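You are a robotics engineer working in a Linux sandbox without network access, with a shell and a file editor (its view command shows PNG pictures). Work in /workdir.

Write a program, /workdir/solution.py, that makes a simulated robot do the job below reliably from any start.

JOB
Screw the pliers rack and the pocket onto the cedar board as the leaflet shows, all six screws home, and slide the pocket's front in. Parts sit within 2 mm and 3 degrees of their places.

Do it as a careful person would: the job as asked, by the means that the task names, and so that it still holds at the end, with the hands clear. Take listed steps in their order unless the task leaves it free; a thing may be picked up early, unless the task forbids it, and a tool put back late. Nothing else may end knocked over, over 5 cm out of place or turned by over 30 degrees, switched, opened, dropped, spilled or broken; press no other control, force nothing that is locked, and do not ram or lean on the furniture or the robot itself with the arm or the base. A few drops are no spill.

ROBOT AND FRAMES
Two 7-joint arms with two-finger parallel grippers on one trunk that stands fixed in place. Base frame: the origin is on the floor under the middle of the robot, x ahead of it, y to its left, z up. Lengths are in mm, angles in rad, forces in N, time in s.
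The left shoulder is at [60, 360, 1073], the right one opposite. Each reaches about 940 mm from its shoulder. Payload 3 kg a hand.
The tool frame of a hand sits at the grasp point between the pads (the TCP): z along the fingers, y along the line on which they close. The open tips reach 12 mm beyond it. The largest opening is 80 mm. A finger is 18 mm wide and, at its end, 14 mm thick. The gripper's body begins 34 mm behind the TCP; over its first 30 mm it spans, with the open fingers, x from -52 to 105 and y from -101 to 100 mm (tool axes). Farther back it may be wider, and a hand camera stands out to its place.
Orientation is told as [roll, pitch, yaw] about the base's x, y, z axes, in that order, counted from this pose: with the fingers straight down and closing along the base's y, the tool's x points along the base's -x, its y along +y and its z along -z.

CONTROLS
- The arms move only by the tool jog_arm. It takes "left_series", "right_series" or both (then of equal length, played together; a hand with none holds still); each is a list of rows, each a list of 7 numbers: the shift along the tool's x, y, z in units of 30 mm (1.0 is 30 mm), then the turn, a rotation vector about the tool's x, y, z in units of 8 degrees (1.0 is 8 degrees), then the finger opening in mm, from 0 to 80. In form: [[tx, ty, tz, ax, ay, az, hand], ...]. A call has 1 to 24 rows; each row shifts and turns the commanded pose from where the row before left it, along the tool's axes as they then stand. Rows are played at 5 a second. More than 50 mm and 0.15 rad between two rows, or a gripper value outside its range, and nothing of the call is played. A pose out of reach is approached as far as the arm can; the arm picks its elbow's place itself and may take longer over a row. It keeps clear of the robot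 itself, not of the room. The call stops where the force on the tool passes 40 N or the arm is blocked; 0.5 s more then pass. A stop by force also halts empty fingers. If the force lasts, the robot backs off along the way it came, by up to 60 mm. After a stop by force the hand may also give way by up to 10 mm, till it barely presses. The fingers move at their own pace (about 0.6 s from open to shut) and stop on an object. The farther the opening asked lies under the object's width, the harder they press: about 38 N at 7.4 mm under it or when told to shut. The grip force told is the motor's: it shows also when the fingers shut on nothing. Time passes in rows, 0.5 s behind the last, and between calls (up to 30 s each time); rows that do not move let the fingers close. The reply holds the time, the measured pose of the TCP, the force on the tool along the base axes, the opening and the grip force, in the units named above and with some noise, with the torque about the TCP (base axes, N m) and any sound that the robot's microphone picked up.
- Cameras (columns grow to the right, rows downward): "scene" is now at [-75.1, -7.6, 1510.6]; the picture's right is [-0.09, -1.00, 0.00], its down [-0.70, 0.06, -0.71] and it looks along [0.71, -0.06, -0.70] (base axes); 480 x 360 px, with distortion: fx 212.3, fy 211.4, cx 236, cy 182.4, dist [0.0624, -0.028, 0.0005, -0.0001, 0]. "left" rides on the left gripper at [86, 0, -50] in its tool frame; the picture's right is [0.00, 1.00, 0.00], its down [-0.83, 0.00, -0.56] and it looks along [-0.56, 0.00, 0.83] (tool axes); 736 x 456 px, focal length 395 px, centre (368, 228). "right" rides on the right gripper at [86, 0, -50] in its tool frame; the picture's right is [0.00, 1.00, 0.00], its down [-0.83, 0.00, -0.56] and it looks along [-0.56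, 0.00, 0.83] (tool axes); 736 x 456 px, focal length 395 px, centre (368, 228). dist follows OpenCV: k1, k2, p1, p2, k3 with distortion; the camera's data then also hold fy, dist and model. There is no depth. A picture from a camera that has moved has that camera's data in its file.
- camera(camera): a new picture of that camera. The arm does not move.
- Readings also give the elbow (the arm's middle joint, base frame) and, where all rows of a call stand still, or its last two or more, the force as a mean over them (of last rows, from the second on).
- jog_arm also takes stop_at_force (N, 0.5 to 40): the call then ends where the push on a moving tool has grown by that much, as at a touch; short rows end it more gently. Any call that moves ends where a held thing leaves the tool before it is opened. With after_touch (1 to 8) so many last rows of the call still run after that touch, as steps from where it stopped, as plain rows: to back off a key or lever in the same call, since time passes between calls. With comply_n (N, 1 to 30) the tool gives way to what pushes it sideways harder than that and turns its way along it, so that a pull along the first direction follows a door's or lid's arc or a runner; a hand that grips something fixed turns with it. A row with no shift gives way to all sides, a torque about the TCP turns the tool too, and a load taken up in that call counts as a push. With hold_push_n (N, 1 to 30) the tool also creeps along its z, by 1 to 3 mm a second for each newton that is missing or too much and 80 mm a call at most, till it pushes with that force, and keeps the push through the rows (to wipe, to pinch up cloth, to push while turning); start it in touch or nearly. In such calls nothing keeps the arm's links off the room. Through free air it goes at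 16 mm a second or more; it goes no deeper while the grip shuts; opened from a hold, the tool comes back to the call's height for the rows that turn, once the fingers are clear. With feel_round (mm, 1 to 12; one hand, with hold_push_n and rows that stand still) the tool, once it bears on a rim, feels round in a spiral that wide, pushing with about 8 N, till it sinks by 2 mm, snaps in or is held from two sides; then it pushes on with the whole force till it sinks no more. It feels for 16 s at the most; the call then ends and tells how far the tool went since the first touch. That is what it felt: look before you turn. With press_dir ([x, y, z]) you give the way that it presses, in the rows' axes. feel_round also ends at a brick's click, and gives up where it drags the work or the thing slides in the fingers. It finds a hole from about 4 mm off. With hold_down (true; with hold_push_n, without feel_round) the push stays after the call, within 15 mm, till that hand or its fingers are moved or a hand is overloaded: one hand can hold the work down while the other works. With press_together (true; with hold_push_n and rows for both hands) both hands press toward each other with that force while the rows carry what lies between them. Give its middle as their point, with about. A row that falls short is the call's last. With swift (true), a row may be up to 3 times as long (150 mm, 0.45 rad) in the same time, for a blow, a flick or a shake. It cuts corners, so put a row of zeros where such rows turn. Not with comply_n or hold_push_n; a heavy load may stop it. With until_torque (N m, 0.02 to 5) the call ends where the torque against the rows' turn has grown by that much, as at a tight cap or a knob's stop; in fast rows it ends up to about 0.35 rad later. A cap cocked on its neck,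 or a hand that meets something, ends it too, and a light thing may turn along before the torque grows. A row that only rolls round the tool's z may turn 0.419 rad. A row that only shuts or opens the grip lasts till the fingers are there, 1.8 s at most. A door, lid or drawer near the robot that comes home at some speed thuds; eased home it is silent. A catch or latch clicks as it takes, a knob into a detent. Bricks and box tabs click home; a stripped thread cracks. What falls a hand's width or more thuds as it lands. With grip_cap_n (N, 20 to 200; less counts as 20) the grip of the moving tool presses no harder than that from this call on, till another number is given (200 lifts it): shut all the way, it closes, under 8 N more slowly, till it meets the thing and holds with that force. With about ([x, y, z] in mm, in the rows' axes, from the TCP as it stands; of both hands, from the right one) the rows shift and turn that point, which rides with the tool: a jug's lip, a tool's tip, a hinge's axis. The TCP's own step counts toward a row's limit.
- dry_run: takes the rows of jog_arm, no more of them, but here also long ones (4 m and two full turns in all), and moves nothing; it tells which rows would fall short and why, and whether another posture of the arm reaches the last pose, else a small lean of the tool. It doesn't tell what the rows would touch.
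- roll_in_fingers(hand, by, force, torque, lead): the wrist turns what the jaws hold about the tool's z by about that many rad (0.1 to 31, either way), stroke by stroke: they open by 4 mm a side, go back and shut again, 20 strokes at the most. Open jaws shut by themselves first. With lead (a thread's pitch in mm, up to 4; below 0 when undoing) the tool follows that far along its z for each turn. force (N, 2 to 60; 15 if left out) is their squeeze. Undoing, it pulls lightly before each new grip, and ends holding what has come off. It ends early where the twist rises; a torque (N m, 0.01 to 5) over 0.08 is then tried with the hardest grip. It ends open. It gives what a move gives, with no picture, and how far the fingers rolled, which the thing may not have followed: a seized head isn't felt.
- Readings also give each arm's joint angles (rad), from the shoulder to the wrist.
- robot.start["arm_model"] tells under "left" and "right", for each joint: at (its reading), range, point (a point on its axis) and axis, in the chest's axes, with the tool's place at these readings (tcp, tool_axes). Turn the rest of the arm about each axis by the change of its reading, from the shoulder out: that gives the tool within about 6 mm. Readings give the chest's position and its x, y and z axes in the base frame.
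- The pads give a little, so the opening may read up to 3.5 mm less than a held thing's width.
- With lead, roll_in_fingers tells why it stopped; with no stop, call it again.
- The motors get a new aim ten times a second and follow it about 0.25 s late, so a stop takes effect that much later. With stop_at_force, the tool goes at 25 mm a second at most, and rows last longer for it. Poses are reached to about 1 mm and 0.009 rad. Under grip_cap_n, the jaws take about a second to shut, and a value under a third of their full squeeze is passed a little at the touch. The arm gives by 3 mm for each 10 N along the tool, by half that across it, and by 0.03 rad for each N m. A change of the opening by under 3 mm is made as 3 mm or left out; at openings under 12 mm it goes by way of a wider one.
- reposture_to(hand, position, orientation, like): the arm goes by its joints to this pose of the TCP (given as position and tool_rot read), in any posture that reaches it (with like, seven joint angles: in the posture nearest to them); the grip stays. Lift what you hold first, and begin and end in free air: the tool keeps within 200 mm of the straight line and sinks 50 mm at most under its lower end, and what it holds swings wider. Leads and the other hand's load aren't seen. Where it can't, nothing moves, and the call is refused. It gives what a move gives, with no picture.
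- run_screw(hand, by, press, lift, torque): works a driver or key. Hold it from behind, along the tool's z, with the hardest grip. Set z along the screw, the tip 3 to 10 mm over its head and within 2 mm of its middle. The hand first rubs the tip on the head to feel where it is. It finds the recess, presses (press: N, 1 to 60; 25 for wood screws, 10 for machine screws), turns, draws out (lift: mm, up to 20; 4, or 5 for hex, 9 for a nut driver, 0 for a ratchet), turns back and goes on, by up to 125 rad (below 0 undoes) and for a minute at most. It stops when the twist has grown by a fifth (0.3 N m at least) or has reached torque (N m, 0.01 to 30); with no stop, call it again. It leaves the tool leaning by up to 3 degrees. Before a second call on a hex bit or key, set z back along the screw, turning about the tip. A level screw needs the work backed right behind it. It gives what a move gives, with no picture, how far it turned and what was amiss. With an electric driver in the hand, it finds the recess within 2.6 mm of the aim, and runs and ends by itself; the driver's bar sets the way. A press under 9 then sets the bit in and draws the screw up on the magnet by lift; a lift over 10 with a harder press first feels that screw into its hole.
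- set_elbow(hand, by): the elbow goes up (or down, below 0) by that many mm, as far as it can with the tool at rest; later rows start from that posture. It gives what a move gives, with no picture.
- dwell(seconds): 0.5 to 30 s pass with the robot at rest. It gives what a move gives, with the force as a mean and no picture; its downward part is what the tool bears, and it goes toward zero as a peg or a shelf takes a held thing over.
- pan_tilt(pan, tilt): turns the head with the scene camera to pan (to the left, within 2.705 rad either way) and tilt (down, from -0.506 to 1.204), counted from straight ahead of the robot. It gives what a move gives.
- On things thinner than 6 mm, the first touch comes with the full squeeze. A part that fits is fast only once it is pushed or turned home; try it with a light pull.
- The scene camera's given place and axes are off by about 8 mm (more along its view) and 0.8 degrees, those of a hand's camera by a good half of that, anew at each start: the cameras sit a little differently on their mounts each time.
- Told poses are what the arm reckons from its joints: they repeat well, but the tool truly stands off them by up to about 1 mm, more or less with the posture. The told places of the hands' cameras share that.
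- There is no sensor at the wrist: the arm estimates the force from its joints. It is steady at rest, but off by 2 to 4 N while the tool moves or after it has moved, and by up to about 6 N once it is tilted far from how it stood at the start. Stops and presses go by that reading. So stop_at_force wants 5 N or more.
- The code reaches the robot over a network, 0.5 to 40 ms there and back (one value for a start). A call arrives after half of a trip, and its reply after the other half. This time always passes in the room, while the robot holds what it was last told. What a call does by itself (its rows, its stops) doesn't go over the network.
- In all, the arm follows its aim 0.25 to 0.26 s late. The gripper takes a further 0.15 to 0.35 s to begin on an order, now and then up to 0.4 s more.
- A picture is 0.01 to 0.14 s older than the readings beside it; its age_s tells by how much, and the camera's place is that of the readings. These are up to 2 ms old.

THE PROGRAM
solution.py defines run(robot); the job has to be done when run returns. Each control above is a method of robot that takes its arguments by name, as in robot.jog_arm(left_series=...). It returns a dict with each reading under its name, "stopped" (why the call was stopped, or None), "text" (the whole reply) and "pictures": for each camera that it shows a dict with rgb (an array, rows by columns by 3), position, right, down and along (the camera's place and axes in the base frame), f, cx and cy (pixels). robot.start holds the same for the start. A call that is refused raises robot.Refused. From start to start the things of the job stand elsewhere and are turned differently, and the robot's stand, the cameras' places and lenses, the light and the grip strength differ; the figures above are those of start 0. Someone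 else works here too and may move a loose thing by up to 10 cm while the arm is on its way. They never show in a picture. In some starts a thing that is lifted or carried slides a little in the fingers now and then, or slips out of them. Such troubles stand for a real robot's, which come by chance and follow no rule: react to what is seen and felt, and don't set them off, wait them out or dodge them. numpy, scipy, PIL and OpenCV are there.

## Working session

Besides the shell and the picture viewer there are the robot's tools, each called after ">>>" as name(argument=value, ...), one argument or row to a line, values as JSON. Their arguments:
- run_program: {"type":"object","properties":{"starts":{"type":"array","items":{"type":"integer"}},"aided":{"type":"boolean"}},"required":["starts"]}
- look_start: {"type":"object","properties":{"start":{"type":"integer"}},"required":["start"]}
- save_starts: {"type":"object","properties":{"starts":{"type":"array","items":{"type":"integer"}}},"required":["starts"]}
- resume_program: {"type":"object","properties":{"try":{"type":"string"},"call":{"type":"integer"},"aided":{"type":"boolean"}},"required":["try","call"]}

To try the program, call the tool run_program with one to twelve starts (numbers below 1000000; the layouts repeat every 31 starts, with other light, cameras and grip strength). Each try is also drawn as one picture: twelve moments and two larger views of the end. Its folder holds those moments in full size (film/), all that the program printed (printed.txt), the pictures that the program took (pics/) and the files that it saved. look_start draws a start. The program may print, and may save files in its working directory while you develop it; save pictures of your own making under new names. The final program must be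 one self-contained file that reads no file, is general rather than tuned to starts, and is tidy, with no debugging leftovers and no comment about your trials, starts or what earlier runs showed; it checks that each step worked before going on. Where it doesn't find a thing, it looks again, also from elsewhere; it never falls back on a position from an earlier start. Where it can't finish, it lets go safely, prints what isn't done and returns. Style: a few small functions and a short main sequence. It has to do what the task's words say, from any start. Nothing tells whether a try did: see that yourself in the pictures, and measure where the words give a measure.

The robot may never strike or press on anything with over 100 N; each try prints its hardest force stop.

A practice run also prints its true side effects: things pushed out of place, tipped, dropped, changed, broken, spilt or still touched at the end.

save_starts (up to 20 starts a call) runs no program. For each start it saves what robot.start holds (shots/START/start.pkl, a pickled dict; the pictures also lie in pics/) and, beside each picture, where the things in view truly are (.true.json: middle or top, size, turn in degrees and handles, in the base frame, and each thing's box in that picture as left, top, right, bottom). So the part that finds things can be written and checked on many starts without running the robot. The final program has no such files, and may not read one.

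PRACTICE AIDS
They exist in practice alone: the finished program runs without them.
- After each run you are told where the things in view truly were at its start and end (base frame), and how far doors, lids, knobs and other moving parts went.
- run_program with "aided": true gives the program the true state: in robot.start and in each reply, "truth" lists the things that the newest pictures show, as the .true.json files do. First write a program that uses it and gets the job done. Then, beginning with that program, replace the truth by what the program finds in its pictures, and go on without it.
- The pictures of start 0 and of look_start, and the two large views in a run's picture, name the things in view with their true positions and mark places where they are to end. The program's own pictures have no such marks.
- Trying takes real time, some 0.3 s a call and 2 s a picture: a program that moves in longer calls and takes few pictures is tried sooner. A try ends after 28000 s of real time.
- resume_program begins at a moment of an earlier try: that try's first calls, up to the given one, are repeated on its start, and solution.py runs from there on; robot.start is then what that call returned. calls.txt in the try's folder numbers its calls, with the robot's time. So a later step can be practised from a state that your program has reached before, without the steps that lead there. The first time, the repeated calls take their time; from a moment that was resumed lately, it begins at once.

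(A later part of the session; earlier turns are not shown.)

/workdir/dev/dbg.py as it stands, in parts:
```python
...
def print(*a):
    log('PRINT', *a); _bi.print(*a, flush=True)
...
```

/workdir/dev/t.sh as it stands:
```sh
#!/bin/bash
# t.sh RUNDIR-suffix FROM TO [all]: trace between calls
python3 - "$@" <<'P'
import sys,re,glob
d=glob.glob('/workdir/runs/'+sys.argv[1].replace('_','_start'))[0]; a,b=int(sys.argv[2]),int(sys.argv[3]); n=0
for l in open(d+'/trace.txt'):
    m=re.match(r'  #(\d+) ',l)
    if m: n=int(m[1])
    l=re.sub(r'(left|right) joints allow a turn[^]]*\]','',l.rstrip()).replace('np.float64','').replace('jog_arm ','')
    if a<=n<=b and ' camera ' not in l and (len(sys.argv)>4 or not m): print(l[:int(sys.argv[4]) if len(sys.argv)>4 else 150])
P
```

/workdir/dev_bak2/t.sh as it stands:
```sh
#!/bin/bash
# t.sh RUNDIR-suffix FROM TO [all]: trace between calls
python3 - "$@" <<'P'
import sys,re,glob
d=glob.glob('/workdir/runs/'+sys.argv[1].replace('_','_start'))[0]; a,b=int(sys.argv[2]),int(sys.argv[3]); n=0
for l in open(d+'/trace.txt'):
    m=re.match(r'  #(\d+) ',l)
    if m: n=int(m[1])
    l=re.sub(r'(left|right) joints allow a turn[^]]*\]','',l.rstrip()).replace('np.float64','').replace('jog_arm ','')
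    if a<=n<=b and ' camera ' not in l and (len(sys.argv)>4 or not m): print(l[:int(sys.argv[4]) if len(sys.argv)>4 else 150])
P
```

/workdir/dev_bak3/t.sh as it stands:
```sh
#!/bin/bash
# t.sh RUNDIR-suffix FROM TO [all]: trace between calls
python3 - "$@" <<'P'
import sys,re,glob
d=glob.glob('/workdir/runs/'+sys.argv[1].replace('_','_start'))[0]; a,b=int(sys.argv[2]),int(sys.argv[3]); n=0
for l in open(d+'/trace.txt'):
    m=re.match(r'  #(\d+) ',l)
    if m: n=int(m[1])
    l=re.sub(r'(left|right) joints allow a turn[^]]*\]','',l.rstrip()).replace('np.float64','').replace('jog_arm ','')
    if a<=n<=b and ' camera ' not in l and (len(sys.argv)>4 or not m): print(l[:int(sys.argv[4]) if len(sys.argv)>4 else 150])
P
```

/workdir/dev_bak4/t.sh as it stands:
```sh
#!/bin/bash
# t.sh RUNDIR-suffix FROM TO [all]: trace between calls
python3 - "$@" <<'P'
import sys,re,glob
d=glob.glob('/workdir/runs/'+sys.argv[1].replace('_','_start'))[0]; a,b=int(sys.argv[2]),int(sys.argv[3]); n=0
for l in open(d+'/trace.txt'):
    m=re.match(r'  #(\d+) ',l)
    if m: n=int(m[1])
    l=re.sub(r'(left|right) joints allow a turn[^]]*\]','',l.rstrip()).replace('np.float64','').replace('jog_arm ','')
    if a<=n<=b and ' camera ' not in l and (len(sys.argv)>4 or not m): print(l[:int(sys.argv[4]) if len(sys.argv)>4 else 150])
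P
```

>>> run_program(
  starts=[155,156,157,159,161,164,168,169],
)

```text
start 155: the program ran to its end; ended at 835 s after 543 calls; force stops 0; side effects: none; picture: runs/043_start155/film.png
truly, at the start (base frame, mm): cedar board middle [776.0, -88.0, 749.0], turned -78.0 degrees; walnut spacer middle [646.0, 144.0, 750.0], turned -168.0 degrees; walnut spacer middle [652.0, 246.0, 750.0], turned -154.0 degrees; pliers bar middle [597.0, -123.0, 747.0], turned -110.0 degrees; grooved cherry block middle [914.0, 144.0, 750.0], turned 165.0 degrees; grooved cherry block middle [764.0, 198.0, 750.0], turned 14.0 degrees; pocket front middle [833.0, 323.0, 750.0], turned -112.0 degrees; wood screw middle [745.0, -325.0, 761.0], turned -78.0 degrees; wood screw middle [751.0, -355.0, 761.0], turned -78.0 degrees; wood screw middle [757.0, -384.0, 761.0], turned -78.0 degrees; wood screw middle [774.0, -319.0, 761.0], turned -78.0 degrees; wood screw middle [780.0, -348.0, 761.0], turned -78.0 degrees; wood screw middle [786.0, -378.0, 761.0], turned -78.0 degrees; electric cross screwdriver middle [900.0, -391.0, 899.0], turned -95.0 degrees; screw stand middle [765.0, -352.0, 754.0], turned -78.0 degrees; way bar (green end pushed in: it drives in; red: o middle [896.0, -391.0, 848.0], slid to 5.0 (shut -5.0, open 5.0)
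truly, at the end (base frame, mm): cedar board middle [641.0, 19.0, 749.0], turned -78.0 degrees; walnut spacer middle [640.0, 24.0, 766.0], turned -168.0 degrees; walnut spacer middle [612.0, 162.0, 766.0], turned -169.0 degrees; pliers bar middle [607.0, 89.0, 783.0], turned -78.0 degrees; grooved cherry block middle [655.0, -45.0, 766.0], turned -169.0 degrees; grooved cherry block middle [671.0, -123.0, 766.0], turned 11.0 degrees; pocket front middle [668.0, -83.0, 775.0], turned -78.0 degrees; wood screw middle [655.0, -45.0, 760.0], turned -173.0 degrees; wood screw middle [660.0, 28.0, 760.0], turned -158.0 degrees; wood screw middle [671.0, -124.0, 760.0], turned -170.0 degrees; electric cross screwdriver middle [899.0, -388.0, 899.0], turned -95.0 degrees; screw stand middle [763.0, -352.0, 754.0], turned -78.0 degrees; cross screwdriver middle [894.0, -474.0, 841.0], turned -95.0 degrees; way bar (green end pushed in: it drives in; red: o middle [895.0, -389.0, 848.0], slid to 5.0 (shut -5.0, open 5.0); electric cross screwdriver shaft middle [901.0, -391.0, 795.0], turned to -13966.5 degrees (shut 0.0, open 360.0)
truly, parts that move: way bar (green end pushed in: it drives in; red: o slides from -5 (shut) to 5 (open) mm: 5 at the start, 5 to 5 on the way, 5 at the end; electric cross screwdriver shaft turns from 0 (shut) to 360 (open) degrees: 0 at the start, -13966.5 to 0 on the way, -13966.5 at the end
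Trying to get ready: the pliers bar is not where it was seen.

start 156: the program ran to its end; ended at 724 s after 473 calls; force stops 0; side effects: none; picture: runs/043_start156/film.png
truly, at the start (base frame, mm): cedar board middle [805.0, -62.0, 749.0], turned -75.0 degrees; walnut spacer middle [619.0, 209.0, 750.0], turned 174.0 degrees; walnut spacer middle [651.0, 310.0, 750.0], turned 167.0 degrees; pliers bar middle [610.0, -64.0, 747.0], turned -61.0 degrees; grooved cherry block middle [920.0, 215.0, 750.0], turned -176.0 degrees; grooved cherry block middle [752.0, 275.0, 750.0], turned 36.0 degrees; pocket front middle [881.0, 375.0, 750.0], turned -146.0 degrees; wood screw middle [570.0, -234.0, 761.0], turned -104.0 degrees; wood screw middle [562.0, -263.0, 761.0], turned -104.0 degrees; wood screw middle [555.0, -292.0, 761.0], turned -104.0 degrees; wood screw middle [599.0, -241.0, 761.0], turned -104.0 degrees; wood screw middle [591.0, -270.0, 761.0], turned -104.0 degrees; wood screw middle [584.0, -300.0, 761.0], turned -104.0 degrees; electric cross screwdriver middle [811.0, -373.0, 899.0], turned -69.0 degrees; screw stand middle [576.0, -267.0, 754.0], turned -104.0 degrees; way bar (green end pushed in: it drives in; red: o middle [806.0, -374.0, 848.0], slid to 5.0 (shut -5.0, open 5.0)
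truly, at the end (base frame, mm): cedar board middle [651.0, 14.0, 749.0], turned -78.0 degrees; walnut spacer middle [650.0, 20.0, 766.0], turned -168.0 degrees; walnut spacer middle [621.0, 156.0, 766.0], turned -168.0 degrees; pliers bar middle [616.0, 83.0, 783.0], turned 102.0 degrees; grooved cherry block middle [920.0, 215.0, 750.0], turned -176.0 degrees; grooved cherry block middle [752.0, 275.0, 750.0], turned 36.0 degrees; pocket front middle [881.0, 375.0, 750.0], turned -146.0 degrees; wood screw middle [641.0, 160.0, 760.0], turned 119.0 degrees; wood screw middle [554.0, -293.0, 761.0], turned -103.0 degrees; wood screw middle [735.0, -387.0, 743.0], turned -51.0 degrees; wood screw middle [589.0, -270.0, 761.0], turned -103.0 degrees; wood screw middle [583.0, -299.0, 761.0], turned -103.0 degrees; electric cross screwdriver middle [814.0, -372.0, 899.0], turned -69.0 degrees; way bar (green end pushed in: it drives in; red: o middle [808.0, -374.0, 849.0], slid to 5.0 (shut -5.0, open 5.0); cross screwdriver middle [841.0, -451.0, 841.0], turned -69.0 degrees; screw stand middle [575.0, -267.0, 754.0], turned -103.0 degrees
truly, parts that move: way bar (green end pushed in: it drives in; red: o slides from -5 (shut) to 5 (open) mm: 5 at the start, 5 to 5 on the way, 5 at the end; electric cross screwdriver shaft turns from 0 (shut) to 360 (open) degrees: 0 at the start, -4025 to 0 on the way, -4025 at the end
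Trying to get ready: the spacer is not where it was seen.
Trying to start a screw of the bar: the pliers bar has left its place.
Trying to start a screw of the bar: the pliers bar has left its place.
Trying to start a screw of the bar: the pliers bar has left its place.
Trying to start a screw of the bar: the pliers bar has left its place.
Trying to start a screw of the bar: the pliers bar has left its place.
Trying to start a screw of the bar: the pliers bar has left its place.
Trying to start a screw of the bar: the pliers bar has left its place.
Not done: place the bar

start 157: the program ran to its end; ended at 773 s after 512 calls; force stops 0; side effects: none; picture: runs/043_start157/film.png
truly, at the start (base frame, mm): cedar board middle [775.0, 50.0, 749.0], turned -85.0 degrees; walnut spacer middle [635.0, 308.0, 750.0], turned 171.0 degrees; walnut spacer middle [628.0, 381.0, 750.0], turned -166.0 degrees; pliers bar middle [604.0, 122.0, 747.0], turned -102.0 degrees; grooved cherry block middle [839.0, 293.0, 750.0], turned 162.0 degrees; pocket front middle [736.0, 446.0, 750.0], turned -130.0 degrees; wood screw middle [677.0, -222.0, 761.0], turned -111.0 degrees; wood screw middle [666.0, -250.0, 761.0], turned -111.0 degrees; wood screw middle [655.0, -278.0, 761.0], turned -111.0 degrees; wood screw middle [705.0, -233.0, 761.0], turned -111.0 degrees; wood screw middle [694.0, -261.0, 761.0], turned -111.0 degrees; wood screw middle [683.0, -289.0, 761.0], turned -111.0 degrees; screw stand middle [680.0, -255.0, 754.0], turned -111.0 degrees; electric cross screwdriver middle [928.0, -256.0, 899.0], turned -77.0 degrees; way bar (green end pushed in: it drives in; red: o middle [924.0, -257.0, 848.0], slid to 5.0 (shut -5.0,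 open 5.0); cross screwdriver middle [947.0, -338.0, 841.0], turned -77.0 degrees
truly, at the end (base frame, mm): cedar board middle [680.0, 42.0, 749.0], turned -85.0 degrees; walnut spacer middle [667.0, 187.0, 766.0], turned -174.0 degrees; walnut spacer middle [680.0, 47.0, 766.0], turned -175.0 degrees; pliers bar middle [654.0, 114.0, 783.0], turned 95.0 degrees; grooved cherry block middle [839.0, 293.0, 750.0], turned 162.0 degrees; grooved cherry block middle [880.0, 387.0, 750.0], turned -25.0 degrees; pocket front middle [736.0, 446.0, 750.0], turned -130.0 degrees; wood screw middle [686.0, 188.0, 760.0], turned 101.0 degrees; wood screw middle [827.0, -274.0, 743.0], turned 99.0 degrees; wood screw middle [703.0, -232.0, 761.0], turned -110.0 degrees; wood screw middle [693.0, -261.0, 761.0], turned -110.0 degrees; wood screw middle [683.0, -289.0, 761.0], turned -110.0 degrees; screw stand middle [679.0, -255.0, 754.0], turned -110.0 degrees
truly, parts that move: way bar (green end pushed in: it drives in; red: o slides from -5 (shut) to 5 (open) mm: 5 at the start, 5 to 5 on the way, 5 at the end; electric cross screwdriver shaft turns from 0 (shut) to 360 (open) degrees: 0 at the start, -4108 to 0 on the way, -4107.9 at the end
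Trying to start a screw of the bar: the pliers bar has left its place.
Trying to start a screw of the bar: the pliers bar has left its place.
Trying to start a screw of the bar: the pliers bar has left its place.
Trying to start a screw of the bar: the pliers bar has left its place.
Trying to start a screw of the bar: the pliers bar has left its place.
Trying to start a screw of the bar: the pliers bar has left its place.
Trying to start a screw of the bar: the pliers bar has left its place.
Trying to start a screw of the bar: the pliers bar has left its place.
Not done: place the bar

start 159: the program ran to its end; ended at 645 s after 409 calls; force stops 0; side effects: none; picture: runs/043_start159/film.png
truly, at the start (base frame, mm): cedar board middle [783.0, -186.0, 749.0], turned -91.0 degrees; walnut spacer middle [615.0, 93.0, 750.0], turned -176.0 degrees; walnut spacer middle [645.0, 203.0, 750.0], turned 147.0 degrees; pliers bar middle [587.0, -143.0, 747.0], turned -81.0 degrees; grooved cherry block middle [830.0, 43.0, 750.0], turned -152.0 degrees; grooved cherry block middle [882.0, 195.0, 750.0], turned 21.0 degrees; pocket front middle [819.0, 277.0, 750.0], turned -120.0 degrees; wood screw middle [615.0, -292.0, 761.0], turned -111.0 degrees; wood screw middle [604.0, -320.0, 761.0], turned -111.0 degrees; wood screw middle [593.0, -348.0, 761.0], turned -111.0 degrees; wood screw middle [643.0, -303.0, 761.0], turned -111.0 degrees; wood screw middle [632.0, -331.0, 761.0], turned -111.0 degrees; wood screw middle [621.0, -359.0, 761.0], turned -111.0 degrees; screw stand middle [617.0, -326.0, 754.0], turned -111.0 degrees; cross screwdriver middle [795.0, -529.0, 841.0], turned -122.0 degrees; electric cross screwdriver middle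 [839.0, -458.0, 899.0], turned -122.0 degrees
truly, at the end (base frame, mm): cedar board middle [655.0, -17.0, 749.0], turned -95.0 degrees; walnut spacer middle [655.0, -12.0, 766.0], turned 175.0 degrees; walnut spacer middle [667.0, 128.0, 766.0], turned 175.0 degrees; pliers bar middle [641.0, 60.0, 783.0], turned -95.0 degrees; grooved cherry block middle [800.0, 441.0, 750.0], turned -180.0 degrees; grooved cherry block middle [882.0, 195.0, 750.0], turned 21.0 degrees; pocket front middle [819.0, 277.0, 750.0], turned -120.0 degrees; wood screw middle [627.0, -331.0, 761.0], turned -109.0 degrees; wood screw middle [617.0, -359.0, 761.0], turned -110.0 degrees; cross screwdriver middle [795.0, -529.0, 841.0], turned -122.0 degrees; electric cross screwdriver middle [842.0, -457.0, 899.0], turned -122.0 degrees; screw stand middle [613.0, -325.0, 754.0], turned -110.0 degrees; way bar (green end pushed in: it drives in; red: o middle [837.0, -455.0, 849.0], slid to 5.0 (shut -5.0, open 5.0); electric cross screwdriver shaft middle [840.0, -458.0, 795.0], turned to -11399.9 degrees (shut 0.0, open 360.0); tool block middle [817.0, -494.0, 775.0], turned -122.0 degrees
truly, parts that move: way bar (green end pushed in: it drives in; red: o slides from -5 (shut) to 5 (open) mm: 5 at the start, 5 to 5 on the way, 5 at the end; electric cross screwdriver shaft turns from 0 (shut) to 360 (open) degrees: 0 at the start, -11399.9 to 0 on the way, -11399.9 at the end
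Trying to place the left block: the left camera cannot be brought to look there.
Trying to place the left block: the left camera cannot be brought to look there.
Trying to place the left block: the left camera cannot be brought to look there.
Trying to place the left block: the left camera cannot be brought to look there.
Trying to place the left block: the left camera cannot be brought to look there.
Trying to place the left block: the left camera cannot be brought to look there.
Trying to place the left block: the left camera cannot be brought to look there.
Trying to place the left block: the left camera cannot be brought to look there.
Not done: place the left block

start 161: the program ran to its end; ended at 810 s after 555 calls; force stops 0; side effects: none; picture: runs/043_start161/film.png
truly, at the start (base frame, mm): cedar board middle [806.0, -27.0, 749.0], turned -80.0 degrees; walnut spacer middle [672.0, 199.0, 750.0], turned -176.0 degrees; walnut spacer middle [576.0, 185.0, 750.0], turned 163.0 degrees; pliers bar middle [642.0, 34.0, 747.0], turned -81.0 degrees; grooved cherry block middle [813.0, 207.0, 750.0], turned 159.0 degrees; grooved cherry block middle [858.0, 281.0, 750.0], turned 31.0 degrees; pocket front middle [751.0, 372.0, 750.0], turned 110.0 degrees; wood screw middle [622.0, -327.0, 761.0], turned -105.0 degrees; wood screw middle [614.0, -356.0, 761.0], turned -105.0 degrees; wood screw middle [606.0, -385.0, 761.0], turned -105.0 degrees; wood screw middle [651.0, -335.0, 761.0], turned -105.0 degrees; wood screw middle [643.0, -364.0, 761.0], turned -105.0 degrees; wood screw middle [635.0, -393.0, 761.0], turned -105.0 degrees; electric cross screwdriver middle [825.0, -354.0, 899.0], turned -88.0 degrees; way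 bar (green end pushed in: it drives in; red: o middle [821.0, -354.0, 848.0], slid to 5.0 (shut -5.0, open 5.0); screw stand middle [628.0, -360.0, 754.0], turned -105.0 degrees
truly, at the end (base frame, mm): cedar board middle [663.0, 37.0, 749.0], turned -82.0 degrees; walnut spacer middle [662.0, 43.0, 766.0], turned -172.0 degrees; walnut spacer middle [642.0, 181.0, 766.0], turned -172.0 degrees; pliers bar middle [633.0, 109.0, 783.0], turned 98.0 degrees; grooved cherry block middle [761.0, 280.0, 750.0], turned -180.0 degrees; grooved cherry block middle [858.0, 281.0, 750.0], turned 31.0 degrees; pocket front middle [751.0, 372.0, 750.0], turned 110.0 degrees; wood screw middle [662.0, 184.0, 760.0], turned -142.0 degrees; wood screw middle [603.0, -386.0, 761.0], turned -103.0 degrees; wood screw middle [746.0, -374.0, 743.0], turned 114.0 degrees; wood screw middle [639.0, -364.0, 761.0], turned -104.0 degrees; wood screw middle [632.0, -393.0, 761.0], turned -104.0 degrees; electric cross screwdriver middle [824.0, -355.0, 899.0], turned -88.0 degrees; screw stand middle [624.0, -360.0, 754.0], turned -104.0 degrees; cross screwdriver middle [829.0, -437.0, 841.0], turned -88.0 degrees; way bar (green end pushed in: it drives in; red: o middle [820.0, -354.0, 848.0], slid to 5.0 (shut -5.0, open 5.0)
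truly, parts that move: way bar (green end pushed in: it drives in; red: o slides from -5 (shut) to 5 (open) mm: 5 at the start, 5 to 5 on the way, 5 at the end; electric cross screwdriver shaft turns from 0 (shut) to 360 (open) degrees: 0 at the start, -3797.4 to 0 on the way, -3797.4 at the end
Trying to place the bar: the left hand has met something.
Trying to start a screw of the bar: the pliers bar has left its place.
Trying to start a screw of the bar: the pliers bar has left its place.
Trying to start a screw of the bar: the pliers bar has left its place.
Trying to start a screw of the bar: the pliers bar has left its place.
Trying to start a screw of the bar: the pliers bar has left its place.
Trying to start a screw of the bar: the pliers bar has left its place.
Trying to start a screw of the bar: the pliers bar has left its place.
Not done: place the bar

start 164: the program ran to its end; ended at 297 s after 177 calls; force stops 0; side effects: none; picture: runs/043_start164/film.png
truly, at the start (base frame, mm): cedar board middle [839.0, -46.0, 749.0], turned -90.0 degrees; walnut spacer middle [727.0, 211.0, 750.0], turned 172.0 degrees; walnut spacer middle [633.0, 189.0, 750.0], turned -149.0 degrees; pliers bar middle [652.0, -31.0, 747.0], turned -92.0 degrees; grooved cherry block middle [848.0, 201.0, 750.0], turned -167.0 degrees; grooved cherry block middle [848.0, 259.0, 750.0], turned 2.0 degrees; pocket front middle [823.0, 360.0, 750.0], turned 68.0 degrees; wood screw middle [669.0, -216.0, 761.0], turned -121.0 degrees; wood screw middle [653.0, -241.0, 761.0], turned -121.0 degrees; wood screw middle [638.0, -267.0, 761.0], turned -121.0 degrees; wood screw middle [694.0, -231.0, 761.0], turned -121.0 degrees; wood screw middle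 [679.0, -257.0, 761.0], turned -121.0 degrees; wood screw middle [663.0, -283.0, 761.0], turned -121.0 degrees; screw stand middle [666.0, -249.0, 754.0], turned -121.0 degrees; electric cross screwdriver middle [917.0, -309.0, 899.0], turned -80.0 degrees; electric cross screwdriver shaft middle [918.0, -309.0, 795.0], turned to 0.0 degrees (shut 0.0, open 360.0)
truly, at the end (base frame, mm): cedar board middle [839.0, -46.0, 749.0], turned -90.0 degrees; walnut spacer middle [741.0, 259.0, 750.0], turned -180.0 degrees; walnut spacer middle [640.0, 284.0, 750.0], turned 180.0 degrees; pliers bar middle [720.0, 420.0, 747.0], turned -90.0 degrees; grooved cherry block middle [793.0, 209.0, 753.0], turned 163.0 degrees; grooved cherry block middle [901.0, 216.0, 750.0], turned 1.0 degrees; pocket front middle [823.0, 360.0, 750.0], turned 68.0 degrees; wood screw middle [669.0, -216.0, 761.0], turned -121.0 degrees; wood screw middle [653.0, -241.0, 761.0], turned -121.0 degrees; wood screw middle [638.0, -267.0, 761.0], turned -121.0 degrees; wood screw middle [694.0, -231.0, 761.0], turned -121.0 degrees; wood screw middle [679.0, -257.0, 761.0], turned -121.0 degrees; wood screw middle [663.0, -283.0, 761.0], turned -121.0 degrees; screw stand middle [666.0, -249.0, 754.0], turned -121.0 degrees; electric cross screwdriver middle [917.0, -309.0, 899.0], turned -80.0 degrees; cross screwdriver middle [932.0, -391.0, 841.0], turned -80.0 degrees
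truly, parts that move: electric cross screwdriver shaft turns from 0 (shut) to 360 (open) degrees: 0 at the start, 0 to 0 on the way, 0 at the end; way bar (green end pushed in: it drives in; red: o slides from -5 (shut) to 5 (open) mm: 5 at the start, 5 to 5 on the way, 5 at the end
Trying to get ready: the left hand has met something.
Trying to get ready: the grooved block is not where it was seen.
Trying to get ready: the grooved block is not where it was seen.
Trying to get ready: the grooved block is not where it was seen.
Trying to get ready: the grooved block is not where it was seen.
Trying to get ready: the grooved block is not where it was seen.
Trying to get ready: the fingers have not closed on the grooved block.
Trying to get ready: the grooved block is not where it was seen.
Not done: place the left spacer

start 168: the program ran to its end; ended at 998 s after 623 calls; force stops 0; side effects: none; picture: runs/043_start168/film.png
truly, at the start (base frame, mm): cedar board middle [822.0, -126.0, 749.0], turned -89.0 degrees; walnut spacer middle [651.0, 109.0, 750.0], turned 164.0 degrees; walnut spacer middle [703.0, 217.0, 750.0], turned 162.0 degrees; pliers bar middle [622.0, -44.0, 747.0], turned -118.0 degrees; grooved cherry block middle [870.0, 91.0, 750.0], turned 168.0 degrees; grooved cherry block middle [746.0, 112.0, 750.0], turned -23.0 degrees; pocket front middle [847.0, 261.0, 750.0], turned -121.0 degrees; wood screw middle [555.0, -335.0, 761.0], turned -72.0 degrees; wood screw middle [564.0, -364.0, 761.0], turned -73.0 degrees; wood screw middle [573.0, -392.0, 761.0], turned -73.0 degrees; wood screw middle [584.0, -326.0, 761.0], turned -72.0 degrees; wood screw middle [593.0, -355.0, 761.0], turned -72.0 degrees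; wood screw middle [602.0, -383.0, 761.0], turned -72.0 degrees; screw stand middle [578.0, -359.0, 754.0], turned -72.0 degrees
truly, at the end (base frame, mm): cedar board middle [665.0, 5.0, 749.0], turned -90.0 degrees; walnut spacer middle [665.0, 10.0, 766.0], turned 180.0 degrees; walnut spacer middle [665.0, 151.0, 766.0], turned 180.0 degrees; pliers bar middle [645.0, 81.0, 783.0], turned -90.0 degrees; grooved cherry block middle [665.0, -61.0, 766.0], turned 179.0 degrees; grooved cherry block middle [664.0, -141.0, 766.0], turned -1.0 degrees; pocket front middle [669.0, -101.0, 775.0], turned -90.0 degrees; wood screw middle [664.0, -61.0, 760.0], turned -168.0 degrees; wood screw middle [685.0, 10.0, 760.0], turned 129.0 degrees; wood screw middle [664.0, -141.0, 760.0], turned -91.0 degrees; screw stand middle [572.0, -360.0, 754.0], turned -71.0 degrees; electric cross screwdriver middle [905.0, -419.0, 899.0], turned -95.0 degrees; cross screwdriver middle [900.0, -503.0, 841.0], turned -95.0 degrees; way bar (green end pushed in: it drives in; red: o middle [901.0, -419.0, 848.0], slid to 5.0 (shut -5.0, open 5.0); electric cross screwdriver shaft middle [907.0, -420.0, 795.0], turned to -23126.2 degrees (shut 0.0, open 360.0)
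truly, parts that move: way bar (green end pushed in: it drives in; red: o slides from -5 (shut) to 5 (open) mm: 5 at the start, 5 to 5 on the way, 5 at the end; electric cross screwdriver shaft turns from 0 (shut) to 360 (open) degrees: 0 at the start, -23126.2 to 0 on the way, -23126.2 at the end
Trying to get ready: the spacer is not where it was seen.

start 169: the program ran to its end; ended at 716 s after 466 calls; force stops 0; side effects: none; picture: runs/043_start169/film.png
truly, at the start (base frame, mm): cedar board middle [788.0, -65.0, 749.0], turned -109.0 degrees; walnut spacer middle [670.0, 180.0, 750.0], turned 152.0 degrees; walnut spacer middle [649.0, 290.0, 750.0], turned 170.0 degrees; pliers bar middle [621.0, -76.0, 747.0], turned -89.0 degrees; grooved cherry block middle [923.0, 194.0, 750.0], turned 153.0 degrees; grooved cherry block middle [752.0, 289.0, 750.0], turned -12.0 degrees; pocket front middle [725.0, 387.0, 750.0], turned 115.0 degrees; wood screw middle [580.0, -329.0, 761.0], turned -53.0 degrees; wood screw middle [598.0, -353.0, 761.0], turned -53.0 degrees; wood screw middle [616.0, -377.0, 761.0], turned -53.0 degrees; wood screw middle [604.0, -311.0, 761.0], turned -53.0 degrees; wood screw middle [622.0, -335.0, 761.0], turned -53.0 degrees; wood screw middle [640.0, -359.0, 761.0], turned -53.0 degrees; screw stand middle [609.0, -344.0, 754.0], turned -53.0 degrees; cross screwdriver middle [788.0, -435.0, 841.0], turned -123.0 degrees; electric cross screwdriver middle [833.0, -365.0, 899.0], turned -123.0 degrees
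truly, at the end (base frame, mm): cedar board middle [682.0, -16.0, 749.0], turned -103.0 degrees; walnut spacer middle [716.0, 126.0, 766.0], turned 166.0 degrees; walnut spacer middle [684.0, -11.0, 766.0], turned 166.0 degrees; pliers bar middle [681.0, 62.0, 783.0], turned 77.0 degrees; grooved cherry block middle [923.0, 194.0, 750.0], turned 153.0 degrees; grooved cherry block middle [752.0, 289.0, 750.0], turned -12.0 degrees; pocket front middle [725.0, 387.0, 750.0], turned 115.0 degrees; wood screw middle [735.0, 121.0, 760.0], turned -163.0 degrees; wood screw middle [777.0, -315.0, 743.0], turned 45.0 degrees; wood screw middle [612.0, -377.0, 761.0], turned -52.0 degrees; wood screw middle [617.0, -335.0, 761.0], turned -52.0 degrees; wood screw middle [636.0, -359.0, 761.0], turned -52.0 degrees; cross screwdriver middle [788.0, -435.0, 841.0], turned -123.0 degrees; electric cross screwdriver middle [835.0, -364.0, 899.0], turned -123.0 degrees; screw stand middle [606.0, -344.0, 754.0], turned -52.0 degrees; way bar (green end pushed in: it drives in; red: o middle [830.0, -362.0, 848.0], slid to 5.0 (shut -5.0, open 5.0)
truly, parts that move: way bar (green end pushed in: it drives in; red: o slides from -5 (shut) to 5 (open) mm: 5 at the start, 5 to 5 on the way, 5 at the end; electric cross screwdriver shaft turns from 0 (shut) to 360 (open) degrees: 0 at the start, -4046.5 to 0 on the way, -4046.5 at the end
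Trying to place the bar: the left hand has met something.
Trying to start a screw of the bar: the pliers bar has left its place.
Trying to start a screw of the bar: the pliers bar has left its place.
Trying to start a screw of the bar: the pliers bar has left its place.
Trying to start a screw of the bar: the pliers bar has left its place.
Trying to start a screw of the bar: the pliers bar has left its place.
Trying to start a screw of the bar: the pliers bar has left its place.
Trying to start a screw of the bar: the pliers bar has left its place.
Not done: place the bar
```

```bash
cd /workdir; python3 dev/sum.py 043_155 043_168 | cut -c1-330;  python3 dev/sum.py 043_161 043_169 043_159 | cut -c1-250 | grep -v "get ready:$" | uniq -f1 | head -60
```

```text
##### 043_start155
0 get ready: !!the pliers bar is not where it was seen.
37 get ready: park park park park
117 place left spacer: M[0.59 0.47 0.9]
144 screw left spacer: tilt0.30 P[2.1 -0.3 2.8] <rests 0.3,-0.3>18.9 6.3 <15 -0.5,-0.3>4.7 <19 -1.,-0.4>0.9 <29 -0.3,-0.6>-3.1 -3.1 =[-1.1]
182 place right spacer: M[0.63 0.3 0.9]
200 screw right spacer: P[1.7 0.2 3.] <rests 0.5,-0.2>18.3 6.5 <15 -1.1,-0.2>4.6 2.4 <19 -1.2,-0.4>-0.2 <29 -1.,-0.4>-3. -3. =[0.1]
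226 place bar: M[1.89 0.74 0.98] M[1.07 0.86 0.98]
265 start bar: P[2.5 0.2 3.] <rests -0.5,-1.>17.7 11.8 <15 -0.8,-0.4>10.
289 screw bar: P[2.1 -0.3 3.1] <rests 0.5,1.>25.9 18.8 12.5 <15 -1.4,0.>10.3 8.5 <19 -1.3,-0.1>6.5 4.5 3.1 1.9 0.8 <29 -1.,0.2>-2.4 -3.5 -3.5 =[-0.45]
323 screw bar: <rests -0.4,-0.2>18.1 11.2 <15 -0.6,-0.5>7.8 <19 -0.7,-0.2>5.4 3.4 1.7 0.9 -0.1 <29 -0.6,-0.1>-2.9 -3.3 -3.3 =[-0.09]
342 place left block: park M[0.47 0.37 0.85]
386 screw left block: P[2.2 0.1 2.9] <rests -0.6,-1.>17.7 6.5 <15 -1.1,-0.2>4.3 2.3 <19 -0.7,-0.2>-0.5 <29 -0.6,-0.3>-3.3 -3.3 =[-0.04]
411 place right block: M[0.71 0.29 0.87]
428 screw right block: P[2.3 -0.3 2.7] <rests 0.,-0.2>19. 6.9 <15 -1.3,-0.9>4.5 2.6 <19 -1.2,-0.8>-0.1 <29 -1.6,-0.8>-2.9 -3. =[0.2]
456 put driver back:
470 fetch front: park M[1.34 0.89 0.88]
506 set front into grooves: A[46.7,0.2,0.5] A[39.8,0.3,-0.2]
527 push front home: A[29.6,0.7,-0.6] A[13.7,-0.1,0.5] A[0.0,0.3,0.3] !!front in [-0.2, 1.4, -1.1, 0.88, 2.0, 0.38] 0.8762886597938144
538 clear hands:
##### 043_start168
0 get ready: park !!the spacer is not where it was seen.
51 get ready: park park park park
131 place left spacer: M[0.77 0.56 0.95]
152 screw left spacer: tilt0.33 P[1.5 -0.1 2.9] <rests 0.5,0.6>18.1 6.4 <15 -0.1,-0.8>4.9 <19 -0.2,-1.>1.3 <29 0.1,-0.9>-3.2 -3.2 =[-1.24]
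187 place right spacer: M[0.88 0.49 0.93]
206 screw right spacer: P[1.1 -0.2 2.6] <rests 1.9,-0.8>27. 17.3 6.5 <15 -0.,-0.>4.6 2.2 <19 0.8,-0.4>-0.8 <29 1.5,0.4>-3. -3. =[0.28]
236 place bar: M[0.93 0.6 0.97]
257 start bar: P[1.6 0.4 2.8] <rests 3.1,-0.2>27.2 26.9 27. 26.2 26.9 26.9 17.6 12.6 <15 -0.3,0.1>10.4 8.1
299 screw bar: P[2.2 -0.5 3.] <rests 1.8,-0.1>27. 27.1 26.4 17.5 12.8 <15 5.9,-0.8>11.3 11.6 <rests 2.3,-0.4>12.1 <15 0.5,-0.5>10.3 7.9 <19 0.6,0.>4.7 2.9 1.4 0.2 <29 0.7,0.2>-2.8 -3.1 -3.1 =[-0.02]
344 screw bar: <rests 2.1,-0.1>17.1 9.9 <15 1.9,-1.>10. <19 2.,-1.6>9.9 9.8 <29 -0.9,0.1>10. 2.2 -3. -4. -3.8 =[-0.7]
363 place left block: M[0.64 0.35 0.9]
391 screw left block: P[1.7 -0.3 2.4] <rests 2.6,0.8>27.5 27.4 27.2 27.4 29.3 27.5 27.6 27.5 29.7 29.7 29.6 29.8 27.4 27.5 29.5 29.7 27.5 27.4 29.1 27.3 29.7 29.6 17. 7.2 <15 -0.1,-0.5>4.4 1.9 <19 0.7,-0.1>-1. <29 1.9,0.1>-2.5 -2.5 =[0.82]
477 place right block: M[0.75 0.5 0.9]
495 screw right block: P[1.7 -0.4 2.7] <rests 2.1,1.2>27.4 27.4 27.2 27.4 29.4 28.9 18.5 6.8 <15 -1.3,-0.5>4.8 2.6 <19 0.5,-0.5>-0.2 <29 1.3,-0.5>-2.5 -2.5 =[0.65]
541 put driver back:
554 fetch front: park M[0.74 0.89 0.96]
586 set front into grooves: A[45.5,0.7,0.1] A[40.7,0.0,0.2]
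607 push front home: A[30.1,0.7,0.1] A[13.9,-0.4,0.6] A[0.2,0.1,0.3] !!front in [0.1, 0.9, -1.6, 1.24, 1.45, 0.4] 0.8969072164948454
618 clear hands:
##### 043_start159
0 get ready: park park park park
105 place left spacer: M[0.68 0.41 0.96]
132 screw left spacer: tilt0.30 P[2.2 -0.2 3.5] <rests -0.,0.5>19.2 6.5 <15 -0.9,-1.5>4.1 <19 -0.2,-1.1>0.3 <29 0.5,-0.7>-3.2 -3.1 =[-1.14]
170 place right spacer: M[0.65 0.43 0.98]
190 screw right spacer: P[3.7 0.2 3.5] <rests 3.,0.7>25.9 18.6 6.6 <15 -1.1,-0.6>3.6 <19 -0.8,-0.4>-0. <29 -0.1,-0.4>-3.3 -3.2 =[-0.07]
217 place bar: M[1.65 0.66 0.97] M[0.37 0.71 0.97]
255 start bar: P[1.7 0. 3.4] <rests 2.1,0.4>26.9 26.8 16.9 12.3 <15 4.3,-2.3>11.5 9.3
283 screw bar: P[2. -0.2 3.] <rests 0.8,0.1>18.4 12.4 <15 -0.7,-0.7>9.9 <19 -0.6,-0.9>6.5 3.4 0.6 <29 -0.4,-0.5>-2.8 -2.9 =[0.26]
309 screw bar: <rests 0.6,-0.4>17.6 10.5 <15 0.2,0.3>7.9 <19 0.4,0.6>5.1 2.1 0.7 <29 0.5,0.5>-3. -3. =[0.1]
328 place left block: !!the left camera cannot be brought to look there.
392 clear hands: !!place the left block
##### 043_start161
0 get ready: park park park park
105 place left spacer: M[0.83 0.67 0.92]
129 screw left spacer: tilt0.30 P[2. 0.1 2.4] <rests -0.5,-0.3>19.1 6.4 <15 -0.9,-0.2>4.3 <19 -0.8,-0.2>1.1 <29 -0.7,-0.1>-3.1 -3.1 =[-1.14]
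166 place right spacer: M[1.02 0.78 0.91] M[0.55 0.63 0.91]
200 screw right spacer: P[1.7 0.3 2.9] <rests -0.7,-0.6>18. 6.3 <15 -0.4,-0.>4.2 2.1 <19 -0.3,-0.1>-1.2 <29 -0.5,-0.2>-3.2 -3.2 =[-0.01]
228 place bar: !!the left hand has met something.
243 place bar: M[1.84 1.43 0.97] M[0.23 1.39 0.96]
284 start bar: P[1.4 0.1 2.9] !!the pliers bar has left its place.
302 place bar: M[1.67 1.25 0.97] M[0.8 1.38 0.97]
339 start bar: !!the pliers bar has left its place.
350 place bar: M[1.55 1.25 0.97] M[1.13 1.42 0.97]
386 start bar: !!the pliers bar has left its place.
397 place bar: M[1.38 1.29 0.97]
421 start bar: !!the pliers bar has left its place.
432 place bar: M[0.41 1.37 0.97]
452 start bar: !!the pliers bar has left its place.
463 place bar: M[1.52 1.36 0.96] M[1.27 1.31 0.97]
502 start bar: !!the pliers bar has left its place.
513 place bar: M[1.04 1.39 0.96]
533 start bar: !!the pliers bar has left its place.
538 clear hands: !!place the bar
##### 043_start169
0 get ready: park park
74 place left spacer: M[0.53 0.23 0.94]
101 screw left spacer: tilt0.30 P[2.1 -0.3 3.3] <rests 0.7,0.3>19.2 6. <15 -0.8,-0.1>4.5 <19 -0.8,-0.4>0.9 <29 -0.9,-0.6>-3.1 -3.1 =[-1.1]
139 place right spacer: M[0.75 0.33 0.94]
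157 screw right spacer: P[1.7 -0.7 3.1] <rests 0.7,0.1>17.8 6.5 <15 -0.9,-0.8>4. <19 -0.7,-0.8>0.3 <29 -0.9,-0.6>-3.3 -3.3 =[-0.22]
184 place bar: !!the left hand has met something.
199 place bar: M[0.55 0.95 0.98]
224 start bar: P[1.8 0.1 2.9] !!the pliers bar has left its place.
243 place bar: M[0.78 0.89 0.99]
264 start bar: !!the pliers bar has left its place.
275 place bar: M[1.02 0.87 0.99]
299 start bar: !!the pliers bar has left its place.
310 place bar: M[0.79 0.99 0.99]
329 start bar: !!the pliers bar has left its place.
340 place bar: M[0.63 0.86 0.97]
364 start bar: !!the pliers bar has left its place.
376 place bar: M[1.69 0.97 0.98] M[0.39 0.97 0.98]
409 start bar: !!the pliers bar has left its place.
420 place bar: M[1.3 0.95 0.99]
444 start bar: !!the pliers bar has left its place.
449 clear hands: !!place the bar
```

```bash
cd /workdir; dev/t.sh 043_161 228 237 230 | head -30; dev/t.sh 043_169 184 194 230 | tail -8; dev/t.sh 043_168 391 477 250 | grep -v "#\|settle" | cut -c1-120 | head -50
```

```text
driver [-0.0, 0.4, -0.1, -0.0, 0.0, 0.13] tip in tool [58.69, 0.96, 188.13]
confirm board [662.9, 39.2, 740.1, -81.75] [0.32 0.   0.88 0.73]
aim error [-0.3 -0.2 -0.2] moved [0.2 0.2 0. ]
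confirm spacer [661.9, 44.0, 756.1, 7.93] [0.12 0.02 0.98 0.43]
local [-4.9, -0.3, 16.0, 89.68, 0.0, 0.0]
STATE 228
=== STEP place the bar
  #229 {'right': 12} t=357.4 | [560.8, -450.4, 1081.0] [0.0, 0.002, 0.005] F[-0.7, 0.4, -4.0] T[0.02, -0.01, 0.11] o41.9 g37.8 J[-0.1, -0.1, -0.0, 2.2, -0.0, 1.1, -0.2] 
  #230 {'left': 16} t=361.3 | [640.1, 439.7, 799.8] [-0.002, -0.002, 1.581] F[-2.2, 0.0, 1.0] T[0.16, 0.03, 0.07] o48.2 g0.1 J[0.2, 0.6, -0.4, 2.1, 0.4, 0.6, 1.2] 
confirm pliers bar [640.8, 439.8, 740.0, 90.49] [0.81 0.   0.99 0.64]
  #232 {'left': 4} t=362.6 | [640.3, 440.2, 780.4] [0.003, 0.004, 1.582] F[-2.0, -0.5, 0.7] T[0.12, -0.09, 0.13] o48.2 g0.1 J[0.2, 0.6, -0.3, 2.0, 0.4, 0.5, 1.2] 
   settle [ 0.48 -0.42 -0.4 ] 0.1
  #233 {'left': 4} t=364.0 | [641.2, 439.6, 760.4] [0.003, 0.004, 1.582] F[-2.6, -2.6, 0.3] T[0.41, -0.14, 0.12] o48.2 g0.0 J[0.2, 0.7, -0.3, 2.0, 0.4, 0.5, 1.2] 
  #234 {'left': 4, 'stop_at_force': 15} t=365.3 | [641.0, 439.4, 755.2] [-0.002, -0.001, 1.576] F[-1.4, -1.6, -1.3] T[0.24, 0.04, 0.08] o48.2 g0.0 J[0.2, 0.7, -0.3, 2.0, 0.4, 0.5, 1.2] 
  #235 {'left': 4} t=367.0 | [641.1, 439.3, 755.3] [-0.002, -0.001, 1.576] F[-1.5, -1.7, -1.4] T[0.25, 0.03, 0.08] o23.1 g37.7 J[0.2, 0.7, -0.3, 2.0, 0.4, 0.5, 1.2] 
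grasp [-0.1, -0.5, 0.0, -0.21, 0.0, 0.0] [0.3, -0.2, -0.3, 0.04, 0.2, 0.09] 0.77
  #237 {'left': 6} t=368.4 | [640.9, 439.6, 795.2] [-0.002, -0.001, 1.574] F[-2.3, -1.1, 0.2] T[0.16, -0.09, -0.18] o0.0 g30.2 J[0.2, 0.6, -0.4, 2.1, 0.4, 0.5, 1.2]  stopped in row 6 (left hand): the held thing left the tool; the 
PRINT Trying to place the bar: the left hand has met something.
STATE 237
=== STEP get ready
  #190 {'left': 5, 'stop_at_force': 15} t=308.7 | [580.6, 439.9, 754.8] [0.007, -0.007, 1.566] F[-0.3, 0.3, 0.8] T[-0.06, -0.03, -0.11] o48.2 g0.1 J[0.1, 0.6, -0.2, 2.2, 0.3, 0.4, 1.2] 
  #191 {'left': 4} t=310.6 | [580.7, 439.7, 754.8] [0.007, -0.007, 1.566] F[-0.3, 0.6, 0.6] T[-0.08, -0.03, -0.12] o23.1 g37.1 J[0.1, 0.6, -0.2, 2.2, 0.3, 0.4, 1.2] 
grasp [0.1, 0.3, 0.0, 0.01, 0.0, 0.0] [0.3, -0.0, 0.2, -0.1, -0.5, 0.4] 0.98
  #193 {'left': 6} t=312.0 | [579.5, 439.9, 789.5] [0.007, -0.007, 1.566] F[-0.3, 0.7, 2.4] T[0.03, -0.12, -0.18] o0.0 g26.1 J[0.1, 0.5, -0.2, 2.3, 0.3, 0.4, 1.2]  stopped in row 5 (left hand): the held thing left the tool; the co
PRINT Trying to place the bar: the left hand has met something.
STATE 193
=== STEP get ready
  #194 {'left': 3} t=313.6 | [579.6, 439.8, 789.5] [0.007, -0.007, 1.566] F[0.3, 1.0, 2.3] T[0.01, -0.03, -0.18] o9.9 g0.1 J[0.1, 0.5, -0.2, 2.3, 0.3, 0.4, 1.2] 
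confirm board [664.9, 4.3, 739.8, -89.8] [3.47 0.01 0.94 0.55]
mounted grooved block [0.4, -0.5, -0.3, -0.04, -0.09, -0.16] [0.64 0.35 0.9 ]
STATE 391
=== STEP drive a screw of the left block
driver [-0.3, -0.4, 0.1, -0.0, 0.09, -0.14] tip in tool [70.28, 0.4, 183.0]
confirm screw stand [573.0, -359.7, 740.0, -70.33] [0.64 0.   0.99 0.77]
heads [[0.03, 0.93], [0.02, 0.85], [0.03, 0.95], [0.01, 0.72], [0.78, 0.04], [0.76, 0.09]]
   aimed [ 0.2 -0.  -2.6]
   pressed [ 1.7 -0.3  2.4]
driver [-0.2, -0.2, 0.0, -0.0, 0.05, -0.07] tip in tool [70.45, 0.16, 182.9]
confirm screw stand [572.9, -359.8, 740.0, -70.84] [0.17 0.01 0.99 0.78]
heads [[0.03, 0.96], [0.02, 0.85], [0.03, 0.97], [0.01, 0.77], [0.03, 0.96], [0.72, 0.09]]
driver [-0.2, -0.0, -0.1, -0.0, 0.05, -0.01] tip in tool [70.67, 0.12, 182.91]
confirm board [665.3, 4.7, 740.5, -89.94] [0.92 0.   0.94 0.8 ]
confirm grooved block [665.7, -61.6, 756.5, 0.07] [0.44 0.   0.92 0.78]
place [0.3, -0.3, 0.0, 0.01, 0.0, 0.0]
   rests [ 2.6  0.8 27.5]
   rests [ 3.   1.7 27.4]
   rests [ 3.  -0.1 27.2]
   rests [ 0.8  1.  27.4]
   rests [ 2.6  2.2 29.3]
   rests [ 4.   2.8 27.5]
   rests [ 0.2  1.3 27.6]
   rests [ 1.9  0.1 27.5]
   rests [ 3.5  0.5 29.7]
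   rests [ 2.8  1.  29.7]
   rests [ 1.3  2.7 29.6]
   rests [ 3.3  3.3 29.8]
   rests [ 2.4  1.2 27.4]
   rests [ 1.8 -0.5 27.5]
   rests [ 3.7  1.6 29.5]
   rests [ 6.5  2.1 29.7]
   rests [-0.   2.4 27.5]
   rests [ 1.6  2.8 27.4]
   rests [ 2.3 -1.7 29.1]
   rests [ 3.   0.3 27.3]
   rests [ 3.4  3.5 29.7]
   rests [ 1.3  3.2 29.6]
   rests [-0.2  0.6 17. ]
   rests [0.3 0.1 7.2]
   driving 15 [-0.1 -0.5  4.4] 0
   driving 15 [ 0.6 -0.2  1.9] 0
   driving 19 [ 0.7 -0.1 -1. ] 0
   driving 29 [ 1.9  0.1 -2.5] 0
   driving 29 [ 1.8  0.1 -2.5] 0
screwed [0.82]
driver [-3.8, 0.2, -0.3, -0.0, 1.02, 0.04] tip in tool [74.27, 0.3, 181.8]
confirm board [665.3, 5.0, 740.5, -89.96] [0.28 0.   0.95 0.84]
aim error [ 1.8 -0.2  0.5] moved [-0.   0.3  0. ]
confirm grooved block [665.4, -61.2, 756.5, -1.32] [0.31 0.02 0.9  0.74]
```

```bash
cd /workdir; cat > dev/aims.py <<'E'
import re,glob,sys,numpy as np
for d in sorted(sum([glob.glob('/workdir/runs/'+a.replace('_','_start')+('*' if '_' not in a else '')) for a in sys.argv[1:]],[])):
    print('##',d[-12:]); R=[]; drv=None
    for l in open(d+'/trace.txt'):
        l=l.replace('np.float64','')
        v=lambda k=0:[float(x) for x in re.findall(r'\[(.*?)\]',l)[k].replace(',',' ').split()]
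        if l.startswith('=== STEP'): R=[]; name=l[9:].split()[-1]; pl=None
        elif l.startswith('   rests'): R.append(v())
        elif l.startswith('place '): pl=v()[:2]
        elif l.startswith('driver ['): drv=v()[:2]; tip=v(1)
        elif l.startswith('aim error'):
            k=[i for i,r in enumerate(R) if r[2]<22]
            print(f'{name:7s} fails {k[0]:2d} in-hole',R[k[0]][:2],R[k[0]+1][:2],'end',v(),'pivot',drv,'tipx',tip[0])
E
python3 dev/aims.py 043
```

```text
## 043_start155
spacer  fails  0 in-hole [0.3, -0.3] [-0.9, -0.1] end [-0.1, 0.1, -0.1] pivot [-2.1, 0.3] tipx 59.53
spacer  fails  0 in-hole [0.5, -0.2] [-1.2, -0.3] end [-0.2, -0.4, 0.0] pivot [-1.2, 0.1] tipx 60.71
bar     fails  0 in-hole [-0.5, -1.0] [-0.9, -0.3] end [-1.1, -0.8, 13.0] pivot [-0.1, -0.0] tipx 60.71
bar     fails  1 in-hole [0.3, 0.3] [-0.9, -0.1] end [-0.4, -0.1, -0.5] pivot [-0.6, 0.2] tipx 61.38
bar     fails  0 in-hole [-0.4, -0.2] [-1.1, -0.8] end [0.5, 0.3, -0.3] pivot [-1.9, 0.3] tipx 63.13
block   fails  0 in-hole [-0.6, -1.0] [-0.7, -0.3] end [-0.8, -0.4, -0.3] pivot [-0.8, 0.1] tipx 63.92
block   fails  0 in-hole [0.0, -0.2] [-0.9, -0.6] end [-0.2, -0.6, -0.0] pivot [-2.0, 0.4] tipx 65.55
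## 043_start156
spacer  fails  0 in-hole [-0.5, -0.6] [0.3, -0.3] end [0.6, 0.2, 0.3] pivot [0.0, 0.1] tipx 57.06
spacer  fails  0 in-hole [0.9, 0.4] [0.4, 0.2] end [0.1, -0.5, 0.2] pivot [-0.2, -0.1] tipx 57.14
## 043_start157
spacer  fails  0 in-hole [-0.2, 0.4] [-0.2, -0.7] end [-0.3, -0.7, -0.4] pivot [-0.4, -0.1] tipx 83.69
spacer  fails  0 in-hole [-0.6, -0.8] [-0.3, -0.8] end [-0.1, -1.1, -0.1] pivot [-0.7, 0.3] tipx 84.08
## 043_start159
spacer  fails  0 in-hole [-0.0, 0.5] [-0.4, -1.1] end [1.7, -0.3, -0.1] pivot [-3.3, 0.5] tipx 59.85
spacer  fails  1 in-hole [1.6, -1.4] [-0.7, -0.1] end [0.4, -0.4, -0.2] pivot [-1.9, 0.2] tipx 61.8
bar     fails  2 in-hole [1.0, -1.1] [1.2, -0.5] end [0.2, 0.6, 12.3] pivot [-2.3, -0.1] tipx 63.92
bar     fails  0 in-hole [0.8, 0.1] [1.1, -0.7] end [-0.5, -0.6, 0.1] pivot [-1.1, 0.5] tipx 64.84
bar     fails  0 in-hole [0.6, -0.4] [-1.0, -0.8] end [0.8, 0.4, 0.0] pivot [-1.9, -0.1] tipx 66.49
## 043_start161
spacer  fails  0 in-hole [-0.5, -0.3] [-0.7, 0.1] end [-0.3, -0.4, -0.1] pivot [-0.8, 0.5] tipx 58.77
spacer  fails  0 in-hole [-0.7, -0.6] [-0.2, -0.5] end [-0.3, -0.2, -0.2] pivot [-0.0, 0.4] tipx 58.69
## 043_start164
## 043_start168
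spacer  fails  0 in-hole [0.5, 0.6] [0.1, -0.9] end [2.1, -0.7, -0.2] pivot [0.4, 0.2] tipx 62.33
spacer  fails  1 in-hole [2.7, -1.5] [-0.1, -0.5] end [2.0, 0.1, 0.0] pivot [-3.2, 0.8] tipx 64.99
bar     fails  6 in-hole [0.9, -0.8] [1.2, -0.4] end [-1.5, 0.0, 11.1] pivot [-0.3, 0.1] tipx 65.17
bar     fails  3 in-hole [1.9, -2.5] [2.6, 0.4] end [1.1, 0.5, -0.1] pivot [-2.7, 0.4] tipx 67.81
bar     fails  0 in-hole [2.1, -0.1] [0.9, 0.1] end [1.3, 6.2, -0.8] pivot [-2.7, 0.6] tipx 70.02
block   fails 22 in-hole [-0.2, 0.6] [0.3, 0.1] end [1.8, -0.2, 0.5] pivot [-3.8, 0.2] tipx 74.27
block   fails  6 in-hole [-0.1, 0.5] [-0.2, -0.0] end [1.8, -0.3, 0.5] pivot [-3.5, 0.2] tipx 77.58
## 043_start169
spacer  fails  0 in-hole [0.7, 0.3] [-0.7, -0.1] end [-0.0, -0.5, -0.1] pivot [-1.2, 0.2] tipx 58.59
spacer  fails  0 in-hole [0.7, 0.1] [-0.6, -0.5] end [-0.2, -0.0, -0.3] pivot [-0.4, 0.1] tipx 58.8
```

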